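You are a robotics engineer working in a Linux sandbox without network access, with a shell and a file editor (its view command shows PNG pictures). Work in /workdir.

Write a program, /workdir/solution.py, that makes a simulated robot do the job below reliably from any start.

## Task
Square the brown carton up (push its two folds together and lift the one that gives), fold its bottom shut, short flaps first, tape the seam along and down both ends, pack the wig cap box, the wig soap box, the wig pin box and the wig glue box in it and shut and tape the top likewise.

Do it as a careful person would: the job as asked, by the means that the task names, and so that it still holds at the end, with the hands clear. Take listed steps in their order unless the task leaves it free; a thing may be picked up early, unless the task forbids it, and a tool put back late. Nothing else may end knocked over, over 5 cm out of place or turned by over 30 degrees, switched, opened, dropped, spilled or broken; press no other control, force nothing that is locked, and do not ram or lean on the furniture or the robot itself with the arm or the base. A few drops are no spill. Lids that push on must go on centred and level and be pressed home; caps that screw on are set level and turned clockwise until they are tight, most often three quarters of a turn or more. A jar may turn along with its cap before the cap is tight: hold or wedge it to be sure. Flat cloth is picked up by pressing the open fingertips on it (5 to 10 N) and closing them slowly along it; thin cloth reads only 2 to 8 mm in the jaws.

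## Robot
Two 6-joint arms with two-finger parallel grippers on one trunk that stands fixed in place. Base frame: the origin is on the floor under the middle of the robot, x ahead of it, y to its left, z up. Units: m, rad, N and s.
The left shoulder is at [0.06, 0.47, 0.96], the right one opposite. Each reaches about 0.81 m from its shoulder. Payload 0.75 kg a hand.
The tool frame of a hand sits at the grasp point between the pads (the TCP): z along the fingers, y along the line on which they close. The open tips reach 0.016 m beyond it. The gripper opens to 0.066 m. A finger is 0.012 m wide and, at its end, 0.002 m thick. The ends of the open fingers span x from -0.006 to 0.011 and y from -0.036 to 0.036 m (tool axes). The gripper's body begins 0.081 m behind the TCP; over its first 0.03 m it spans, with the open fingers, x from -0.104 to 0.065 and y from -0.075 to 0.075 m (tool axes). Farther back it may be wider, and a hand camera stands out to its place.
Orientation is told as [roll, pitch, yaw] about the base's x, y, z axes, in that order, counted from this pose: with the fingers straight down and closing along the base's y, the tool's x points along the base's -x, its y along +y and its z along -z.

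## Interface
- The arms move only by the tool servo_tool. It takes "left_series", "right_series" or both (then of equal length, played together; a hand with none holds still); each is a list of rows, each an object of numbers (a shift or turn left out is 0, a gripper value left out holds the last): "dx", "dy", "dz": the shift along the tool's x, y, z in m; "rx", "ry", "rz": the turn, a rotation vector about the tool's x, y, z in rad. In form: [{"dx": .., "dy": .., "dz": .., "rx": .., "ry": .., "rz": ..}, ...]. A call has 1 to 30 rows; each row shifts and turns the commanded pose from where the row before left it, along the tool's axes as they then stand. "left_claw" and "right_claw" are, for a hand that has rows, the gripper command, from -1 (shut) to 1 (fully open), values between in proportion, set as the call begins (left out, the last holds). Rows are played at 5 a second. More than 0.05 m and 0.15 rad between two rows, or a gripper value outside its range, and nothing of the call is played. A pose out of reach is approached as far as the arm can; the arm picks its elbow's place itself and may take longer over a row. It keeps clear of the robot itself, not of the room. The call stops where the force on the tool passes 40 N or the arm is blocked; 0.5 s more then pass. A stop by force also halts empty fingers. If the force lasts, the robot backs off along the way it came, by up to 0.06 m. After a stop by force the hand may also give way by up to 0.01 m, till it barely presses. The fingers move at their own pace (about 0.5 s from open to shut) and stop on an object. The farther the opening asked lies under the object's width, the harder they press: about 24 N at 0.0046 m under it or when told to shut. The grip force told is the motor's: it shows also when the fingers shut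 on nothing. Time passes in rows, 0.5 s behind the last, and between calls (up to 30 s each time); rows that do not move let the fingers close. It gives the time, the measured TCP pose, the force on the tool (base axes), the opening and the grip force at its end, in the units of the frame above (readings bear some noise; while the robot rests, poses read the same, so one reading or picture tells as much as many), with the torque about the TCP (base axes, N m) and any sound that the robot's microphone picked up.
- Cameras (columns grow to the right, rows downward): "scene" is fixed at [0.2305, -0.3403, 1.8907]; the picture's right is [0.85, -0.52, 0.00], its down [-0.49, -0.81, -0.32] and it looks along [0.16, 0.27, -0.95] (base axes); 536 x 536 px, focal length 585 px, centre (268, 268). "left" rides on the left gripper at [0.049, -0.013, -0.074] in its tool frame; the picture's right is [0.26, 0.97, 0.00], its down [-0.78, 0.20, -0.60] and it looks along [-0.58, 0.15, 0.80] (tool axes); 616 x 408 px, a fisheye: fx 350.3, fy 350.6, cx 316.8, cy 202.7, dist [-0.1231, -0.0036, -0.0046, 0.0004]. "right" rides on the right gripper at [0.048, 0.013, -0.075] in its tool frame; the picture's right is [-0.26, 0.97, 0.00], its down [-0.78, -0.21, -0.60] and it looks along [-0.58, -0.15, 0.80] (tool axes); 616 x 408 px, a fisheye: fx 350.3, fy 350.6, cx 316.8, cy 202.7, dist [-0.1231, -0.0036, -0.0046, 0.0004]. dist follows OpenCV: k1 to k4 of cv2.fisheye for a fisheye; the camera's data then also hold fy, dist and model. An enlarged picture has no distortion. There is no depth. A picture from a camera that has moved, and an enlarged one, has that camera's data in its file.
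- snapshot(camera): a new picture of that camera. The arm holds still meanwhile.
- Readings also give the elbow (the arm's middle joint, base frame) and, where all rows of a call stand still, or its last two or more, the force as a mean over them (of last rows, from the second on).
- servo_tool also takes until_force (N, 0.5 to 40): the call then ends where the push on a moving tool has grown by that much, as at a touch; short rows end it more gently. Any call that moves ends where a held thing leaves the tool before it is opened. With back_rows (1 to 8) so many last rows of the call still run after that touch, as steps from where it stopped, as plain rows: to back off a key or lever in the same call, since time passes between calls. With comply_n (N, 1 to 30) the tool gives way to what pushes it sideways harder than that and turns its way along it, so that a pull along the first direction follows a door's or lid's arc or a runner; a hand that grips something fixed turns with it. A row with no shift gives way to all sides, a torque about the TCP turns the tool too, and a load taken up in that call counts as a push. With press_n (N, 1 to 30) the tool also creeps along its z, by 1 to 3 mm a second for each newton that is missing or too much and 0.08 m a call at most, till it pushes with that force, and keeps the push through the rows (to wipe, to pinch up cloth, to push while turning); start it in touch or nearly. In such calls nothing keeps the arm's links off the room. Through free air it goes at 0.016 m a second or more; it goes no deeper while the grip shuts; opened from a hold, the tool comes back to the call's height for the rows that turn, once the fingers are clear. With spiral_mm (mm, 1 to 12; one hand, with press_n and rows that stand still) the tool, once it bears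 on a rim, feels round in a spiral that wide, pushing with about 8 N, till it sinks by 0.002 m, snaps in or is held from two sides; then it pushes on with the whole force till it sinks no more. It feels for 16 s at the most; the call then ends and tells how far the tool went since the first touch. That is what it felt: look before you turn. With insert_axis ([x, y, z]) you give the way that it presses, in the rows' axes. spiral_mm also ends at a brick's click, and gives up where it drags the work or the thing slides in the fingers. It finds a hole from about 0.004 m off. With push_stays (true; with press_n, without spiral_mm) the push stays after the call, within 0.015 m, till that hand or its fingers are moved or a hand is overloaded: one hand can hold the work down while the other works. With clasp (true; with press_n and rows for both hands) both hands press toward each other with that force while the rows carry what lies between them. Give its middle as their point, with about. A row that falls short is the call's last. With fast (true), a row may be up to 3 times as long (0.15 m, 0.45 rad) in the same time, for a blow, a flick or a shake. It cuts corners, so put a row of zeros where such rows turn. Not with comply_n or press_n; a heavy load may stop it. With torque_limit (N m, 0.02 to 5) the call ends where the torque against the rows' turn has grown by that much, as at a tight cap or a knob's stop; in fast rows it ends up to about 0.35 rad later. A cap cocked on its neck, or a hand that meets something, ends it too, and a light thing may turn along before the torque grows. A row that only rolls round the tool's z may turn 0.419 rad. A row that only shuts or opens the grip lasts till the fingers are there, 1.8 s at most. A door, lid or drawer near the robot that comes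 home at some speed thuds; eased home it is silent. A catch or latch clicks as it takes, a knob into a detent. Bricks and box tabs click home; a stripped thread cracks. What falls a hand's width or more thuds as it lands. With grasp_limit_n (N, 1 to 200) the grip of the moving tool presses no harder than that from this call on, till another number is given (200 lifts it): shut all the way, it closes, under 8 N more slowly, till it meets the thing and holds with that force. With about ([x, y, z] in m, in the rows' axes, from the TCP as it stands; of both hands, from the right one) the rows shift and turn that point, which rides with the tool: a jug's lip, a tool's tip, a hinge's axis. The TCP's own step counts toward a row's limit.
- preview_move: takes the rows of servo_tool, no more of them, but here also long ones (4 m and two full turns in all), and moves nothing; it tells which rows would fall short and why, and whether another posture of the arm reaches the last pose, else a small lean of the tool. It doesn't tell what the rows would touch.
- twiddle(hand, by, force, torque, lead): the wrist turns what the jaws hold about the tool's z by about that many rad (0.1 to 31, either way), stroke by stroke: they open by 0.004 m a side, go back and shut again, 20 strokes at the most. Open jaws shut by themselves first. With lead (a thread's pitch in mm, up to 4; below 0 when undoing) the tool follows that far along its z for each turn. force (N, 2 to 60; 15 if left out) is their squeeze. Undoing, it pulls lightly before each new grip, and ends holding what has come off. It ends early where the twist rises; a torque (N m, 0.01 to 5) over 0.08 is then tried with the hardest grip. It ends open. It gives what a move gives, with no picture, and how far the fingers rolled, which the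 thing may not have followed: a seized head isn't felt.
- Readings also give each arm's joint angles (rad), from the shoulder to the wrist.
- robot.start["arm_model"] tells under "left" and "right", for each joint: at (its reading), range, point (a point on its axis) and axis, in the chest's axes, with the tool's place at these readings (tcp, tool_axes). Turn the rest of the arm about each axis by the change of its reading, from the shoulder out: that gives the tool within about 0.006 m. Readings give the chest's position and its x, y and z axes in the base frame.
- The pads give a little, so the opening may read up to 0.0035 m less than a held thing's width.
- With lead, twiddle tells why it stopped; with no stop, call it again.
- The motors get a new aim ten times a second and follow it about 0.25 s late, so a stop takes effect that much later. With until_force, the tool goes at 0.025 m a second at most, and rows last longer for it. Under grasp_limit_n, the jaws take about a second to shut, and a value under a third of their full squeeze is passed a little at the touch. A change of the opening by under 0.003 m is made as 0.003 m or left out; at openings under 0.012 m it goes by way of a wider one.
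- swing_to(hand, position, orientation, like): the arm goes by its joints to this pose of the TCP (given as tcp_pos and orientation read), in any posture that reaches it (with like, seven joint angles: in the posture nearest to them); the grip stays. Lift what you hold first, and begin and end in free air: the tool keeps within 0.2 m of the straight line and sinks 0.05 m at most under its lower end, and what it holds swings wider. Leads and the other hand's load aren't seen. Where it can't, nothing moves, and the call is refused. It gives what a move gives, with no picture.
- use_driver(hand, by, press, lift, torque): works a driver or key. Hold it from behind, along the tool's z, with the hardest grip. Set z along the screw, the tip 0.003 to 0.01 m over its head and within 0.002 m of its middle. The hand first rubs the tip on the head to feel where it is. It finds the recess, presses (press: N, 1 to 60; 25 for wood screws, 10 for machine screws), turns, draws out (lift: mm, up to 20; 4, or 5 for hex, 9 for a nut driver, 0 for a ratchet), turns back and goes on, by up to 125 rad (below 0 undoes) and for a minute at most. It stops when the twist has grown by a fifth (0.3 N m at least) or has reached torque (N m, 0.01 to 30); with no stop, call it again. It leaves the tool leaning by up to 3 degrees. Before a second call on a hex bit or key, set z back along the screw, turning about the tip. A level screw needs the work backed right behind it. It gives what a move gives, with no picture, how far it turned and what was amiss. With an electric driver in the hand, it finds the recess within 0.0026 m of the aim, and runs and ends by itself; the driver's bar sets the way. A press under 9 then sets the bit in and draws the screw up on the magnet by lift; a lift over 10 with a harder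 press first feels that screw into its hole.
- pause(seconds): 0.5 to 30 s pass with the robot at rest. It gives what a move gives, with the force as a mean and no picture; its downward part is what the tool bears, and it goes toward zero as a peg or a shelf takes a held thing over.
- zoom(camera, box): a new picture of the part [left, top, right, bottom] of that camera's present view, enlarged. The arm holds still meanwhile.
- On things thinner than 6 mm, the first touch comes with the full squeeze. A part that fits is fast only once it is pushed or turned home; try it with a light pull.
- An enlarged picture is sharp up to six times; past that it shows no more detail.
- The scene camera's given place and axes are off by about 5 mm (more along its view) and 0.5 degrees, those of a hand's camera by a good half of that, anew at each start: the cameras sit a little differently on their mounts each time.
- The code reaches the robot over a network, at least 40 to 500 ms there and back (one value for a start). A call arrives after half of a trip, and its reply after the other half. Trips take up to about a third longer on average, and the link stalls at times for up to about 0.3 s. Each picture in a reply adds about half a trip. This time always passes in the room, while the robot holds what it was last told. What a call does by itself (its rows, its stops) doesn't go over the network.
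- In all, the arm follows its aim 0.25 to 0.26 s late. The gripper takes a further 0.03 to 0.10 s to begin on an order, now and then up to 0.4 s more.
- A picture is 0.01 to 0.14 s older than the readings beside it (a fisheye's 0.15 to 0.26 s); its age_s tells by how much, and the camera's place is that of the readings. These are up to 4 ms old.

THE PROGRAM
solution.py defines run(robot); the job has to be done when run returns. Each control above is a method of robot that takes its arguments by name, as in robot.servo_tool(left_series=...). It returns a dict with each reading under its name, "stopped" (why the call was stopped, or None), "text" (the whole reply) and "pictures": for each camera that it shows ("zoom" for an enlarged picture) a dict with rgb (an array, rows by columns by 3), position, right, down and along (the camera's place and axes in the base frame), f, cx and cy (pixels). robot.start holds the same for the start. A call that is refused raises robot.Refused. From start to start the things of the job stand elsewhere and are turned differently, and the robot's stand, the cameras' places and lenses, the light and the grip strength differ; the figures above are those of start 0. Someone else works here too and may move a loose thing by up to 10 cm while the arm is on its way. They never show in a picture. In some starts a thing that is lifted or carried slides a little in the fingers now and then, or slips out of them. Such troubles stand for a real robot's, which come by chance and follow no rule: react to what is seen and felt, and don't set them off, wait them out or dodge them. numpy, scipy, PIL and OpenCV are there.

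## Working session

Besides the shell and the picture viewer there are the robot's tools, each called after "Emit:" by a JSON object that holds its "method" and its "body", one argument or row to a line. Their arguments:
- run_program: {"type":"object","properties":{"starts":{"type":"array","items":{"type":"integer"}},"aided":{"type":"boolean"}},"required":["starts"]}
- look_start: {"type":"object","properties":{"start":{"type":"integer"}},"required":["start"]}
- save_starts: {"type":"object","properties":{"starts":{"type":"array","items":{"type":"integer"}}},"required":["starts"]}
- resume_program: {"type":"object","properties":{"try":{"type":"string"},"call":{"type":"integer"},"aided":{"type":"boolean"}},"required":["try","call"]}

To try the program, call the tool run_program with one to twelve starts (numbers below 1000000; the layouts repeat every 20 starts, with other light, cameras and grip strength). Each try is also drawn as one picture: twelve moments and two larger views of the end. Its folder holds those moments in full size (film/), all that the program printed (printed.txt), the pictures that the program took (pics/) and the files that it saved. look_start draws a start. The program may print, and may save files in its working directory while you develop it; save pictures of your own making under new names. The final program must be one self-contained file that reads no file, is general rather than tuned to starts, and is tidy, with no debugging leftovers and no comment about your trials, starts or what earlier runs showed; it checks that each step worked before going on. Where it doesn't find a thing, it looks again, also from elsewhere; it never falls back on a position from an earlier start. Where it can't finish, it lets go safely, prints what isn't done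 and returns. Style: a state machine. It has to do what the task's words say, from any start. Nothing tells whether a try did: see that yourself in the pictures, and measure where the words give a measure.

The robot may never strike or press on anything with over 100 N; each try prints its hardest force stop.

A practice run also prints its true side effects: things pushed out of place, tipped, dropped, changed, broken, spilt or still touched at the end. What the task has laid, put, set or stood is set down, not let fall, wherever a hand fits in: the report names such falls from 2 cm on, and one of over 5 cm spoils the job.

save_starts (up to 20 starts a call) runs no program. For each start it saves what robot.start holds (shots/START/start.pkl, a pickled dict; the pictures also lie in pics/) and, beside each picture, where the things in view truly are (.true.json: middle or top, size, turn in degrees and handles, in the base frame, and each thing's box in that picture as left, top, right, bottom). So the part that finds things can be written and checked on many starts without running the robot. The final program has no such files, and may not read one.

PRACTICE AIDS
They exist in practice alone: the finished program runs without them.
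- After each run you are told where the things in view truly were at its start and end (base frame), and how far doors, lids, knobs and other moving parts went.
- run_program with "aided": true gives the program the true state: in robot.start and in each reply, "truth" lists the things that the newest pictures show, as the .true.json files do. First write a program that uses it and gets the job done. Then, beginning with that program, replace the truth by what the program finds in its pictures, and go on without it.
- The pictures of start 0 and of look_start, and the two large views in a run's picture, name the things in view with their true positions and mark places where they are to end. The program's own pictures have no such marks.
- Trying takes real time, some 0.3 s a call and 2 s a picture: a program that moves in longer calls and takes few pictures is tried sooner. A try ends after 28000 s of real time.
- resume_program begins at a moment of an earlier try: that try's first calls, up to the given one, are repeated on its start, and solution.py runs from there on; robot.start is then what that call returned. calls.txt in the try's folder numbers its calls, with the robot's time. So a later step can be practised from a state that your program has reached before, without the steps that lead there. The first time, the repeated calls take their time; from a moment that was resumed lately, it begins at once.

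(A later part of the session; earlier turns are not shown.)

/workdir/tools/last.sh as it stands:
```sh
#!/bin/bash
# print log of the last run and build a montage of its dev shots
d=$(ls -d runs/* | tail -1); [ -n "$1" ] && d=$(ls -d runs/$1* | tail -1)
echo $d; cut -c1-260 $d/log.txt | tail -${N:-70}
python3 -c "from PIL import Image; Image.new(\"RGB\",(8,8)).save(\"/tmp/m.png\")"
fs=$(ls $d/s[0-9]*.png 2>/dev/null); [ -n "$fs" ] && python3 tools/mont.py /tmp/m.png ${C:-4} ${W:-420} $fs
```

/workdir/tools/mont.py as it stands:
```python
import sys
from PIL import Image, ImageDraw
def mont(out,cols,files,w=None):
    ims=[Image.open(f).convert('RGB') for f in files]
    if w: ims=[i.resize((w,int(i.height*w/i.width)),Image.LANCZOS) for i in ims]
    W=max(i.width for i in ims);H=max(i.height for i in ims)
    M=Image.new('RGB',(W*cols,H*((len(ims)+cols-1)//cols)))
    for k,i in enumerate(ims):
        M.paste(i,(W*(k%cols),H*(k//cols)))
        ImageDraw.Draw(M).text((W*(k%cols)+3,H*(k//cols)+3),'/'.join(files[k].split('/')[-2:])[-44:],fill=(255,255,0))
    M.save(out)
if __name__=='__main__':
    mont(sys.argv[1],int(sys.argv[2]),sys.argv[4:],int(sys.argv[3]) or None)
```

Emit:
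{"method": "resume_program", "body": {
  "try": "059_start9",
  "call": 95,
  "aided": true
}}

```text
start 9: the program ran to its end; ended at 247 s after 54 calls; force stops 0; side effects: pc gun is still touched; picture: runs/061_start9/film.png
truly, at the start (base frame, m): brown carton middle [0.4, 0.165, 0.742], turned -90.0 degrees; wig cap box middle [0.278, -0.202, 0.761], turned -97.0 degrees; brown carton inside top [0.355, 0.165, 0.818], turned -90.0 degrees; wig soap box middle [0.364, -0.209, 0.76], turned -95.0 degrees; wig pin box middle [0.446, -0.216, 0.758], turned -94.0 degrees; wig glue box middle [0.517, -0.222, 0.759], turned -92.0 degrees; brown carton left bottom flap middle [0.315, 0.2, 0.748], turned to 0.0 degrees (shut 90.0, open 0.0); brown carton front bottom flap middle [0.311, 0.165, 0.742], turned to 0.0 degrees (shut 90.0, open 0.0); brown carton left wall middle [0.4, 0.2, 0.748], turned to 2.0 degrees (shut 90.0, open 0.0); brown carton back bottom flap middle [0.311, 0.015, 0.751], turned to 0.0 degrees (shut 90.0, open 0.0); order tray middle [0.398, -0.212, 0.745], turned -95.0 degrees; brown carton back wall middle [0.4, 0.015, 0.751], turned to 178.0 degrees (shut 90.0, open 0.0); brown carton left top flap middle [0.485, 0.2, 0.748], turned to 0.0 degrees (shut 90.0, open 0.0); brown carton front top flap middle [0.489, 0.165, 0.742], turned to 0.0 degrees (shut 90.0, open 0.0); brown carton back top flap middle [0.489, 0.015, 0.751], turned to 0.0 degrees (shut 90.0, open 0.0); red tape gun middle [0.401, 0.418, 0.773], turned -4.0 degrees
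truly, at the end (base frame, m): brown carton middle [0.34, 0.181, 0.866], turned -144.0 degrees; wig cap box middle [0.278, -0.202, 0.761], turned -97.0 degrees; brown carton inside top [0.385, 0.119, 0.911], turned -144.0 degrees; wig soap box middle [0.364, -0.209, 0.76], turned -95.0 degrees; wig pin box middle [0.446, -0.216, 0.758], turned -94.0 degrees; wig glue box middle [0.517, -0.222, 0.759], turned -92.0 degrees; red tape gun middle [0.417, 0.178, 1.151], turned -156.0 degrees; brown carton right wall middle [0.292, 0.051, 0.866], turned to 87.4 degrees (shut 90.0, open 0.0); brown carton right bottom flap middle [0.324, 0.072, 0.91], turned to 94.5 degrees (shut 90.0, open 0.0); brown carton right top flap middle [0.292, 0.051, 0.782], turned to -0.0 degrees (shut 90.0, open 0.0); brown carton back bottom flap middle [0.403, 0.084, 0.917], turned to 90.4 degrees (shut 90.0, open 0.0); brown carton front bottom flap middle [0.363, 0.15, 0.917], turned to 90.3 degrees (shut 90.0, open 0.0); brown carton back wall middle [0.425, 0.053, 0.866], turned to 92.6 degrees (shut 90.0, open 0.0); brown carton back top flap middle [0.425, 0.054, 0.778], turned to 1.1 degrees (shut 90.0, open 0.0); brown carton left bottom flap middle [0.441, 0.162, 0.911], turned to 92.6 degrees (shut 90.0, open 0.0); brown carton front top flap middle [0.34, 0.181, 0.778], turned to 0.3 degrees (shut 90.0, open 0.0)
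truly, parts that move: brown carton left bottom flap turns from 90 (shut) to 0 (open) degrees: 0 at the start, 0 to 92.6 on the way, 92.6 at the end; brown carton front bottom flap turns from 90 (shut) to 0 (open) degrees: 0 at the start, 0 to 90.4 on the way, 90.3 at the end; brown carton left wall turns from 90 (shut) to 0 (open) degrees: 2 at the start, 2 to 87.5 on the way, 87.4 at the end; brown carton back bottom flap turns from 90 (shut) to 0 (open) degrees: 0 at the start, 0 to 90.4 on the way, 90.4 at the end; brown carton back wall turns from 90 (shut) to 0 (open) degrees: 178 at the start, 92.5 to 178 on the way, 92.6 at the end; brown carton left top flap turns from 90 (shut) to 0 (open) degrees: 0 at the start, 0 to 0 on the way, 0 at the end; brown carton front top flap turns from 90 (shut) to 0 (open) degrees: 0 at the start, 0 to 6.1 on the way, 0.3 at the end; brown carton back top flap turns from 90 (shut) to 0 (open) degrees: 0 at the start, -3.4 to 1.1 on the way, 1.1 at the end
```

```bash
cd /workdir; N=70 C=3 W=500 tools/last.sh | sed 's/ R m [^|]*|/ |/'
```

```text
runs/061_start9
    right (35, -1) cost 0.3 gap 98 graze inf [ 1.22  0.48  1.16 -0.33  0.97  0.6 ] [ 1.22  0.54  1.33 -0.4   0.76  0.71]
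    travel right 1.3 2
    left 0 cost 0.6 gap 55 graze inf [-0.31  0.09  1.55 -0.42  0.92  0.68] [-1.74  0.72  1.08  1.16  1.6  -0.62]
    travel left 2.2 3
[104 t183] -155,-50,0 F0,0 L m -1,0,-1 F -11,18,1 w22.0 | gun pinch -38,-20,15 pivot 132 play -4.9 roller -141,-14,-36 lean -5 axis -4,57,-2
off [ 0.0143 -0.0141  0.014 ]
== checkpoint ready 106
[107 t185] -119,-50,0 F1.2,0 L m -1,-1,3 F -4,0,3 w22.0 | gun pinch -39,-20,16 pivot 131 play -4.0 roller -127,0,-49 lean -3 axis -2,57,-1
[108 t186] -113,-50,0 F2.4,0 L m -2,0,0 F -11,14,-2 w22.0 | gun pinch -40,-20,15 pivot 130 play -2.9 roller -126,6,-53 lean -2 axis -5,57,0
[109 t188] -107,-50,0 F3.6,0 L m -1,0,1 F -13,17,0 w22.3 | gun pinch -39,-20,15 pivot 129 play -1.0 roller -126,8,-53 lean 1 axis -4,57,1
[110 t189] -101,-50,0 F4,0 L m 0,0,1 F -9,11,-6 w22.6 | gun pinch -40,-20,15 pivot 128 play 0.8 roller -126,14,-55 lean 2 axis -4,57,3
[111 t190] -95,-50,0 F4,0 L m -2,0,1 F -14,18,-1 w22.9 | gun pinch -40,-20,16 pivot 128 play 2.0 roller -127,9,-56 lean 4 axis -1,57,2
[112 t191] -89,-50,0 F4,0 L m -4,0,2 F -15,19,-1 w23.2 | gun pinch -41,-19,16 pivot 128 play 2.0 roller -126,8,-56 lean 5 axis -1,57,2
[113 t193] -83,-50,0 F4,0 L m -3,0,3 F -13,19,-1 w24.1 | gun pinch -41,-20,16 pivot 129 play 3.9 roller -126,4,-56 lean 7 axis 2,57,1
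[114 t194] -77,-50,0 F4,0 L m -7,-1,3 F -16,17,0 w24.1 | gun pinch -42,-20,17 pivot 129 play 3.3 roller -124,4,-56 lean 7 axis 2,57,1
[115 t196] -71,-50,0 F4,0 L m -9,-1,4 F -15,18,-1 w24.9 | gun pinch -42,-20,16 pivot 130 play 4.9 roller -125,0,-55 lean 9 axis 5,57,0
  .. call 116 servo_tool ['heard: rip, rip']
[116 t198] -67,-5,0 F4,0 L m -8,-1,1 F -10,1,-15 w25.8 | gun pinch -43,-18,18 pivot 132 play 6.7 roller -128,-10,-14 lean 10 axis 9,56,-3
  .. call 117 servo_tool ['heard: rip']
[117 t199] -71,18,0 F2,0 L m -2,-1,5 F 2,-11,-11 w24.9 | gun pinch -42,-18,18 pivot 129 play 4.8 roller -109,1,13 lean 6 axis 5,57,1
  .. call 118 servo_tool ['heard: rip']
[118 t200] -65,16,0 F1,3 L m 1,0,3 F -7,16,10 w22.0 | gun pinch -45,-18,18 pivot 129 play -5.2 roller -60,6,14 lean -5 axis -4,57,1
  .. call 119 servo_tool ['heard: rip']
[119 t201] -75,12,0 F0,8 L m 1,1,-4 F 0,-1,11 w23.2 | gun pinch -43,-16,20 pivot 131 play -10.4 roller -50,-5,11 lean -12 axis 3,57,0
  .. call 120 servo_tool ['heard: rip']
[120 t203] -45,12,0 F0,8 L m -1,1,-4 F -7,14,10 w23.2 | gun pinch -44,-16,19 pivot 130 play -10.5 roller -23,1,10 lean -11 axis -1,57,0
  .. call 124 servo_tool ['heard: rip, rip, rip, snap']
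[124 t212] 100,12,8 F0,8 L m 3,3,-16 F -4,-12,-7 w23.2 | gun pinch -47,-19,20 pivot 131 play -10.6 roller 126,-5,-10 lean -3 axis -6,57,-3
== checkpoint corner 124
[125 t214] 115,18,30 F0,0 L m 1,1,3 F -13,-14,-13 w22.9 | gun pinch -51,-18,21 pivot 131 play -9.8 roller 135,-4,-3 lean 20 axis -3,57,0
[126 t216] 140,18,62 F0,0 L m 0,-2,0 F -22,-17,-8 w22.9 | gun pinch -55,-16,19 pivot 132 play -9.8 roller 147,-8,-27 lean 51 axis -3,57,0
[127 t218] 140,-28,62 F0,0 L m 1,-1,1 F 4,4,1 w22.9 | gun pinch -55,-16,19 pivot 132 play -10.0 roller 149,-8,-72 lean 51 axis -3,57,0
[130 t220] 125,-28,62 F-0,0 L m 1,-1,2 F 23,18,-7 w22.9 | gun pinch -55,-17,20 pivot 132 play -10.0 roller 134,-8,-71 lean 51 axis -3,57,0
[131 t221] 119,-28,62 F-1.2,0 L m 0,0,3 F 17,13,-8 w22.9 | gun pinch -55,-16,20 pivot 133 play -9.4 roller 126,-9,-70 lean 52 axis -3,57,0
[132 t222] 113,-28,62 F-2.4,0 L m 4,-2,3 F 16,10,-8 w23.2 | gun pinch -55,-17,20 pivot 132 play -9.9 roller 127,-7,-72 lean 50 axis -3,57,1
[133 t224] 107,-28,62 F-3.6,0 L m 2,-1,4 F 23,16,-5 w24.4 | gun pinch -56,-18,21 pivot 134 play -12.8 roller 129,-10,-79 lean 47 axis -10,56,5
[134 t225] 101,-28,62 F-4,0 L m 4,0,4 F 25,16,-6 w24.9 | gun pinch -56,-18,21 pivot 136 play -14.1 roller 129,-12,-83 lean 45 axis -13,56,6
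[135 t226] 95,-28,62 F-4,0 L m 8,-2,6 F 27,15,-5 w24.9 | gun pinch -56,-19,21 pivot 136 play -14.1 roller 129,-11,-82 lean 45 axis -13,55,7
[136 t227] 89,-28,62 F-4,0 L m 12,-3,6 F 29,16,-5 w24.9 | gun pinch -57,-19,21 pivot 135 play -14.4 roller 128,-10,-83 lean 44 axis -12,56,7
[137 t228] 83,-28,62 F-4,0 L m 10,-2,7 F 26,14,-4 w25.2 | gun pinch -57,-19,21 pivot 136 play -14.5 roller 121,-12,-83 lean 44 axis -14,55,7
[138 t230] 77,-28,62 F-4,0 L m 13,-3,10 F 30,14,-3 w26.1 | gun pinch -57,-20,22 pivot 137 play -15.9 roller 122,-10,-83 lean 43 axis -15,54,9
[139 t232] 73,-30,62 F-4,0 L m 0,1,6 F 16,12,-6 w25.2 | gun pinch -60,-20,23 pivot 154 play -17.3 roller 120,-68,-82 lean 41 axis -28,50,-3
[140 t233] 69,-32,62 F-4,0 L m 0,0,5 F 21,13,-5 w25.2 | gun pinch -60,-19,23 pivot 157 play -16.8 roller 118,-79,-81 lean 41 axis -30,49,-5
[141 t234] 71,-35,52 F-4,0 L m 1,0,7 F 18,14,-2 w24.9 | gun pinch -60,-20,23 pivot 157 play -17.3 roller 128,-79,-70 lean 31 axis -29,49,-10
[142 t235] 73,-35,44 F-4,0 L m 0,0,6 F 18,15,-1 w24.9 | gun pinch -59,-21,24 pivot 157 play -17.6 roller 133,-79,-60 lean 22 axis -27,49,-14
[143 t237] 160,-30,30 F0,0 L m 2,-2,7 F -7,-6,-11 w22.6 | gun pinch -55,-19,27 pivot 136 play -10.1 roller 181,-26,-49 lean 19 axis -4,57,-4
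[144 t239] 160,30,10 F0,0 L m 1,-1,2 F 2,1,-11 w22.6 | gun pinch -52,-17,27 pivot 135 play -9.7 roller 180,-28,21 lean 0 axis 1,57,-5
[145 t241] 120,120,0 F0,0 L m 1,0,1 F -3,-19,-20 w22.3 | gun pinch -49,-16,26 pivot 134 play -10.2 roller 142,-21,119 lean -10 axis 0,57,-4
[146 t243] right off L 320,64,1228 m -1,0,2 F -9,15,-20 w22 R 372,23,995 m 3,-2,-1 F -1,-1,-9 w0
     carton 383,117,866 ex az36 el-0 ez 0,0,-100 corner 87.4 bottom 90,93,90,94 top 0,0,1,0 (err 1 n10)
== checkpoint taped 147
[149 t247]  L 424,157,1208 m -1,-1,2 F -3,1,-2 w22 R 215,-20,963 m 0,1,0 F 5,17,-3 w66
     carton 383,117,866 ex az36 el-0 ez 0,0,-100 corner 87.4 bottom 90,93,90,94 top 0,0,1,0 (err 1 n9)
```

View /tmp/m.png

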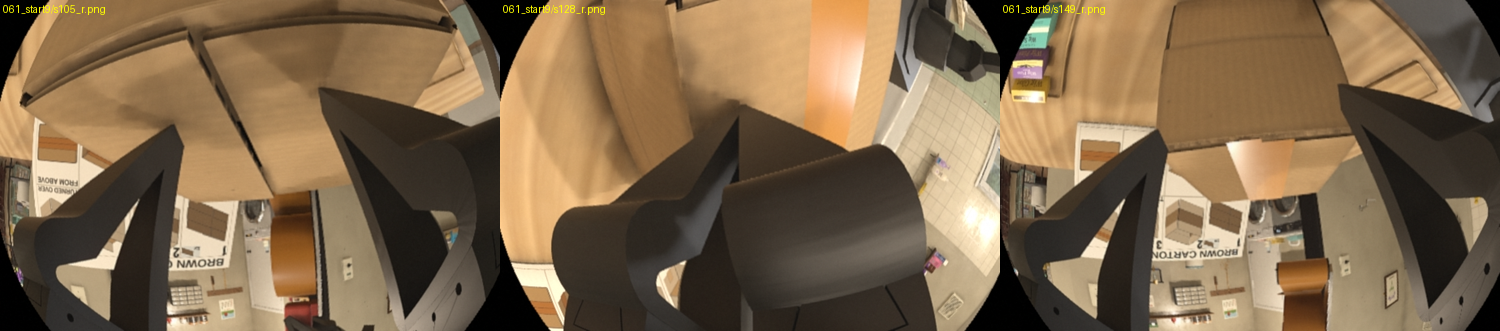

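```bash
cd /workdir && ls
```

```text
exp
pics
runs
shots
solution.py
src
start0
tools
```

```bash
cd /workdir && wc -l src/*.py exp/*.py tools/* && cat src/a_base.py src/b_arms.py
```

```text
   129 src/a_base.py
   183 src/b_arms.py
    63 src/c_carton.py
   182 src/d_plan.py
    68 src/m_hands.py
   128 src/p_flaps.py
    68 src/q_tape.py
     5 exp/c1.py
     5 exp/c2.py
   110 exp/dev.py
    49 exp/dev2.py
    32 exp/e1.py
    60 exp/e2.py
    28 exp/e3.py
    33 exp/e4.py
    30 exp/e5.py
    32 exp/e6.py
    43 exp/e7.py
    56 exp/e8.py
    45 exp/e9.py
    29 exp/f1.py
    31 exp/f2.py
    30 exp/f3.py
    24 exp/g1.py
    22 exp/g2.py
    23 exp/g3.py
    15 exp/g4.py
    12 exp/h1.py
    32 exp/ident.py
    35 exp/p1.py
    53 exp/r1.py
    55 exp/r2.py
    27 exp/r3.py
    44 exp/r4.py
    14 exp/t1.py
    22 exp/t10.py
    50 exp/t11.py
    28 exp/t2.py
    19 exp/t3.py
    29 exp/t4.py
    42 exp/t5.py
    21 exp/t6.py
    35 exp/t7.py
    24 exp/t8.py
    23 exp/t9.py
    15 tools/hist.py
     6 tools/last.sh
    15 tools/lay.py
    12 tools/mk.py
    13 tools/mont.py
    40 tools/rect.py
  2189 total
import numpy as np
import cv2
from scipy.optimize import least_squares
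from scipy.spatial.transform import Rotation

X, Y, Z = np.eye(3)
HANDS = ("left", "right")
SIDE = {"left": 1.0, "right": -1.0}
DOWN = np.diag([-1.0, 1.0, -1.0])
rad = np.radians


# ---------------------------------------------------------------- geometry

def unit(v):
    v = np.asarray(v, float)
    return v / (np.linalg.norm(v, axis=-1, keepdims=True) + 1e-12)


def rot(axis, angle=1.0):
    return cv2.Rodrigues(np.asarray(axis, float) * angle)[0]


def rotvec(R):
    return Rotation.from_matrix(R).as_rotvec()


def pose(p=(0, 0, 0), R=None):
    T = np.eye(4)
    T[:3, 3] = p
    if R is not None:
        T[:3, :3] = R
    return T


def inv(T):
    return pose(-T[:3, :3].T @ T[:3, 3], T[:3, :3].T)


def apply(T, points):
    return np.asarray(points, float) @ T[:3, :3].T + T[:3, 3]


def shifted(T, d):
    return pose(T[:3, 3] + d, T[:3, :3])


def aim(along, closing):
    """Tool axes with the fingers along one direction, closing as nearly as can be along another."""
    z = unit(along)
    y = unit(closing - z * (z @ closing))
    return np.column_stack([np.cross(y, z), y, z])


def blend(A, B, t):
    turn = rotvec(A[:3, :3].T @ B[:3, :3])
    return pose(A[:3, 3] * (1 - t) + B[:3, 3] * t, A[:3, :3] @ rot(turn, t))


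def gap(A, B):
    return np.linalg.norm(A[:3, 3] - B[:3, 3]), np.linalg.norm(rotvec(A[:3, :3].T @ B[:3, :3]))


def wrap(a, period=2 * np.pi):
    return (a + period / 2) % period - period / 2


# ---------------------------------------------------------------- arm kinematics

UPPER, ELBOW_SET, FOREARM, HAND = 0.3, 0.06, 0.3, 0.2
Q_LOW = np.array([-3.05, -1.81, 0.04, -3.05, -1.83, -3.05])
Q_HIGH = np.array([3.05, 1.22, 3.10, 3.05, 2.19, 3.05])
STRETCHED = 0.5


def shoulder(hand):
    return np.array([0.06, 0.47 * SIDE[hand], 0.96])


def forward(hand, q):
    """Tool pose for six joint angles, all counted as on the right arm."""
    base = rot(Z, q[0])
    fore = base @ rot(Y, q[1] + q[2])
    R = fore @ rot(Z, q[3]) @ rot(Y, q[4]) @ rot(Z, q[5])
    elbow = shoulder(hand) + base @ rot(Y, q[1]) @ [ELBOW_SET, 0, UPPER]
    return pose(elbow + FOREARM * fore[:, 2] + HAND * R[:, 2], R)


def inverse(hand, T, near):
    """Joint angles for a tool pose, in the wrist posture nearest to the given angles."""
    w = T[:3, 3] - HAND * T[:3, 2] - shoulder(hand)
    upper, bend = np.hypot(UPPER, ELBOW_SET), np.arctan2(ELBOW_SET, UPPER)
    elbow = np.arccos(np.clip((w @ w - upper ** 2 - FOREARM ** 2) / (2 * upper * FOREARM), -1, 1))
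    lean = np.arctan2(np.hypot(w[0], w[1]), w[2])
    lean -= np.arctan2(FOREARM * np.sin(elbow), upper + FOREARM * np.cos(elbow))
    arm = [np.arctan2(w[1], w[0]), lean - bend, elbow + bend]
    M = (rot(Z, arm[0]) @ rot(Y, arm[1] + arm[2])).T @ T[:3, :3]
    options = []
    for s in (1, -1):
        wrist = [np.arctan2(s * M[1, 2], s * M[0, 2]), s * np.arccos(np.clip(M[2, 2], -1, 1)),
                 np.arctan2(s * M[2, 1], -s * M[2, 0])]
        q = np.array(arm + wrist)
        options.append(near + wrap(q - near))
    return min(options, key=lambda q: np.abs(q - near).sum())


def room(q):
    """How far a posture keeps from the ends of the joints and from a stretched elbow."""
    return min((q - Q_LOW).min(), (Q_HIGH - q).min(), q[2] - STRETCHED)


def read_pose(reply, hand):
    R = Rotation.from_euler("xyz", reply[hand + "_orientation"]).as_matrix() @ DOWN
    return pose(reply[hand + "_tcp_pos"], R)


def read_joints(reply, hand):
    s = -SIDE[hand]
    return np.array(reply[hand + "_joint angles"])[[0, 1, 3, 4, 5, 6]] * [s, 1, 1, s, 1, s]


def rows_for(start, path):
    rows = []
    for T in path:
        step = inv(start) @ T
        values = np.r_[step[:3, 3], rotvec(step[:3, :3])]
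        rows.append(dict(zip(("dx", "dy", "dz", "rx", "ry", "rz"), map(float, values))))
        start = T
    return rows


# ---------------------------------------------------------------- motion

STIFFNESS = np.array([140.0, 110.0, 380.0, 60.0, 120.0, 20.0])
JAW = 0.066
TIP = 0.016
TABLE = 0.74


class Trouble(Exception):
    """A step did not work out."""


def yielding(hand, q, T):
    """How far each joint sags under the arm's weight, and how far its friction holds it back."""
    base, top = rot(Z, q[0]), shoulder(hand)
    out = base[:, 0]
    elbow = top + base @ rot(Y, q[1]) @ [ELBOW_SET, 0, UPPER]
    wrist, palm = T[:3, 3] - HAND * T[:3, 2], T[:3, 3] - 0.1 * T[:3, 2]
    fore = base @ rot(Y, q[1] + q[2])
    droop = np.cross(T[:3, 2], -Z)
    at_shoulder = ((palm - top) + 0.8 * (wrist - top) + 0.9 * (elbow - top)) @ out
    at_elbow = ((palm - elbow) + 0.6 * (wrist - elbow)) @ out
    sag = [0, 1 + 22.5 * at_shoulder, 14 * at_elbow, 6.5 * droop @ fore[:, 2], 4 * droop @ (fore @ rot(Z, q[3]))[:, 1], 0]
    friction = [3, 6.4 + 14.5 * abs(at_shoulder), 4.6 + 7 * abs(at_elbow), 4.5, 4, 3]
    return np.array(sag) / 1000, np.array(friction) / 1000


def torques(hand, q, T, force):
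    """The joint torques with which the tool exerts a force."""
    base, top, tip = rot(Z, q[0]), shoulder(hand), T[:3, 3]
    elbow = top + base @ rot(Y, q[1]) @ [ELBOW_SET, 0, UPPER]
    wrist, fore = tip - HAND * T[:3, 2], base @ rot(Y, q[1] + q[2])
    axes = [Z, base[:, 1], base[:, 1], fore[:, 2], (fore @ rot(Z, q[3]))[:, 1], T[:3, 2]]
    return np.array([a @ np.cross(tip - p, force) for a, p in zip(axes, [top, top, elbow, wrist, wrist, wrist])])


class Arm:
    """What was commanded of one arm, and where it was read to be."""

    def __init__(self, hand):
        self.hand = hand
        self.lead = np.zeros(6)
        self.trim = np.zeros(6)
        self.push = np.zeros(3)
        self.sent = self.goal = self.q = None

    def read(self, reply):
        self.at = read_pose(reply, self.hand)
        self.joints = inverse(self.hand, self.at, read_joints(reply, self.hand))
        self.width = reply[self.hand + "_grip_width"]
        self.force = np.array(reply[self.hand + "_contact_force"])

    def command_for(self, T):
        """The pose to ask for so that the arm, held back by its friction, comes to T."""
        q = inverse(self.hand, T, self.q)
        sag, self.friction = yielding(self.hand, q, T)
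        self.lead = np.clip(self.lead + 5.0 * (q - self.q), -self.friction, self.friction)
        self.trim *= np.exp(-np.abs(q - self.q).max() / 0.3)
        self.q, self.goal = q, T
        give = torques(self.hand, q, T, self.push) / STIFFNESS
        return forward(self.hand, q - sag + give + self.lead + self.trim)

    def restart(self, sent):
        """Go on from where the arm is, given what it was last commanded."""
        self.sent, self.goal, self.q = sent, self.at, self.joints
        self.lead, self.trim, self.push = np.zeros(6), np.zeros(6), np.zeros(3)

    def miss(self):
        return self.at[:3, 3] - self.goal[:3, 3]


class Body:
    """Both arms, moved along paths that are given in the base frame."""

    def __init__(self, robot):
        self.robot = robot
        self.arms = {hand: Arm(hand) for hand in HANDS}
        self.take(robot.start)

    def __getitem__(self, hand):
        return self.arms[hand]

    def take(self, reply):
        self.reply = reply
        for arm in self.arms.values():
            arm.read(reply)
        return reply

    def swing(self, hand, T, like=None):
        """Go by the joints to a pose; afterwards the commanded pose is known exactly."""
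        arm = self[hand]
        q = inverse(hand, T, arm.joints if like is None else like)
        sent = forward(hand, q - yielding(hand, q, T)[0])
        s = -SIDE[hand]
        angles = Rotation.from_matrix(sent[:3, :3] @ DOWN).as_euler("xyz")
        self.take(self.robot.swing_to(hand=hand, position=sent[:3, 3].tolist(), orientation=angles.tolist(),
                                      like=np.insert(q * [s, 1, 1, s, 1, s], 2, 0.0).tolist()))
        arm.restart(sent)

    def play(self, commands, claws, **options):
        """Send commanded poses as rows, with more rows put in where a step is too long for one."""
        legs = {hand: list(zip([self[hand].sent] + path, path)) for hand, path in commands.items()}
        parts = [int(max(max(d / 0.045, a / 0.14) for d, a in (gap(*leg) for leg in step))) + 1 for step in zip(*legs.values())]
        commands = {hand: [blend(A, B, (k + 1) / n) for (A, B), n in zip(legs[hand], parts) for k in range(n)] for hand in legs}
        count = sum(parts)
        for first in range(0, count, 30):
            call = dict(options)
            for hand, path in commands.items():
                arm, part = self[hand], path[first:first + 30]
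                call[hand + "_series"] = rows_for(arm.sent, part)
                arm.sent = part[-1]
                if hand in claws:
                    call[hand + "_claw"] = float(np.clip(2 * claws[hand] / JAW - 1, -1, 1))
            if self.take(self.robot.servo_tool(**call))["stopped"]:
                for hand in commands:
                    arm = self[hand]
                    arm.restart(forward(hand, arm.joints - yielding(hand, arm.joints, arm.at)[0]))
                raise Trouble("the move was stopped: %s" % self.reply["stopped"])

    def move(self, speed=0.12, claws=None, push=None, rows=1, **paths):
        """Run hands through equally many poses, in step with each other.

        push gives the force that a hand is to exert: one for the end of its path, or one for each pose.
        """
        paths = {h: [self[h].goal] + (p if isinstance(p, list) else [p]) for h, p in paths.items()}
        legs = len(next(iter(paths.values()))) - 1
        cost = [max(max(d / (0.2 * speed), a / min(0.1, speed)) for d, a in (gap(p[i], p[i + 1]) for p in paths.values()))
                for i in range(legs)]
        marks = np.r_[0, np.cumsum(np.array(cost) + 1e-6)]
        count = max(int(np.ceil(marks[-1])), rows)
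        shares = np.linspace(0, 1, count + 1)[1:]
        places = np.interp(shares * marks[-1], marks, np.arange(legs + 1))
        steps = np.minimum(places.astype(int), legs - 1)
        tracks = {h: [blend(p[i], p[i + 1], at - i) for i, at in zip(steps, places)] for h, p in paths.items()}
        for hand, track in tracks.items():
            q = self[hand].q
            for T in track:
                q, before = inverse(hand, T, q), q
                if room(q) < 0 or np.abs(q - before).max() > 0.45:
                    raise Trouble("the %s arm can't go through %s %s" % (hand, T[:3, 3].round(2), q.round(2)))
        commands = {}
        for hand, track in tracks.items():
            arm = self[hand]
            forces = np.vstack([arm.push, (push or {}).get(hand, arm.push)])
            commands[hand] = []
            for at, T in zip(places if len(forces) > 2 else shares, track):
                arm.push = np.array([np.interp(at, np.arange(len(forces)), f) for f in forces.T])
                commands[hand].append(arm.command_for(T))
        self.play(commands, claws or {})

    def settle(self, *hands, within=0.0015, tries=3):
        """Work off what the free hands still lack of their goals."""
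        for _ in range(tries):
            commands = {}
            for hand in hands:
                arm = self[hand]
                if np.linalg.norm(arm.miss()) > within:
                    lack = arm.q - arm.joints
                    turned = (lack * arm.lead < 0) & (np.abs(lack) > 0.002)
                    arm.trim += np.clip(lack, -0.03, 0.03) * np.where(turned, 0.5, 1.0)
                    arm.lead = np.where(turned, np.sign(lack) * arm.friction * 0.8, arm.lead)
                    commands[hand] = [arm.command_for(arm.goal)] * 2
            if not commands:
                return
            self.play(commands, {})

    def grip(self, rows=4, limit=None, **widths):
        options = {} if limit is None else {"grasp_limit_n": limit}
        self.play({hand: [self[hand].sent] * rows for hand in widths}, widths, **options)

    def touch(self, hand, way, most, first=0.004, step=0.004, lag=0.0035):
        """Creep on until the hand stays behind its goal; returns the pose at which it bears."""
        arm = self[hand]
        start, slack, gone = arm.goal, arm.miss() @ way, first
        while gone < most + step:
            self.move(0.03, **{hand: shifted(start, way * gone)})
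            if arm.miss() @ way < min(slack, 0.0) - lag:
                reached = (arm.at[:3, 3] - start[:3, 3]) @ way
                return shifted(start, way * reached)
            gone += step
        return None
```

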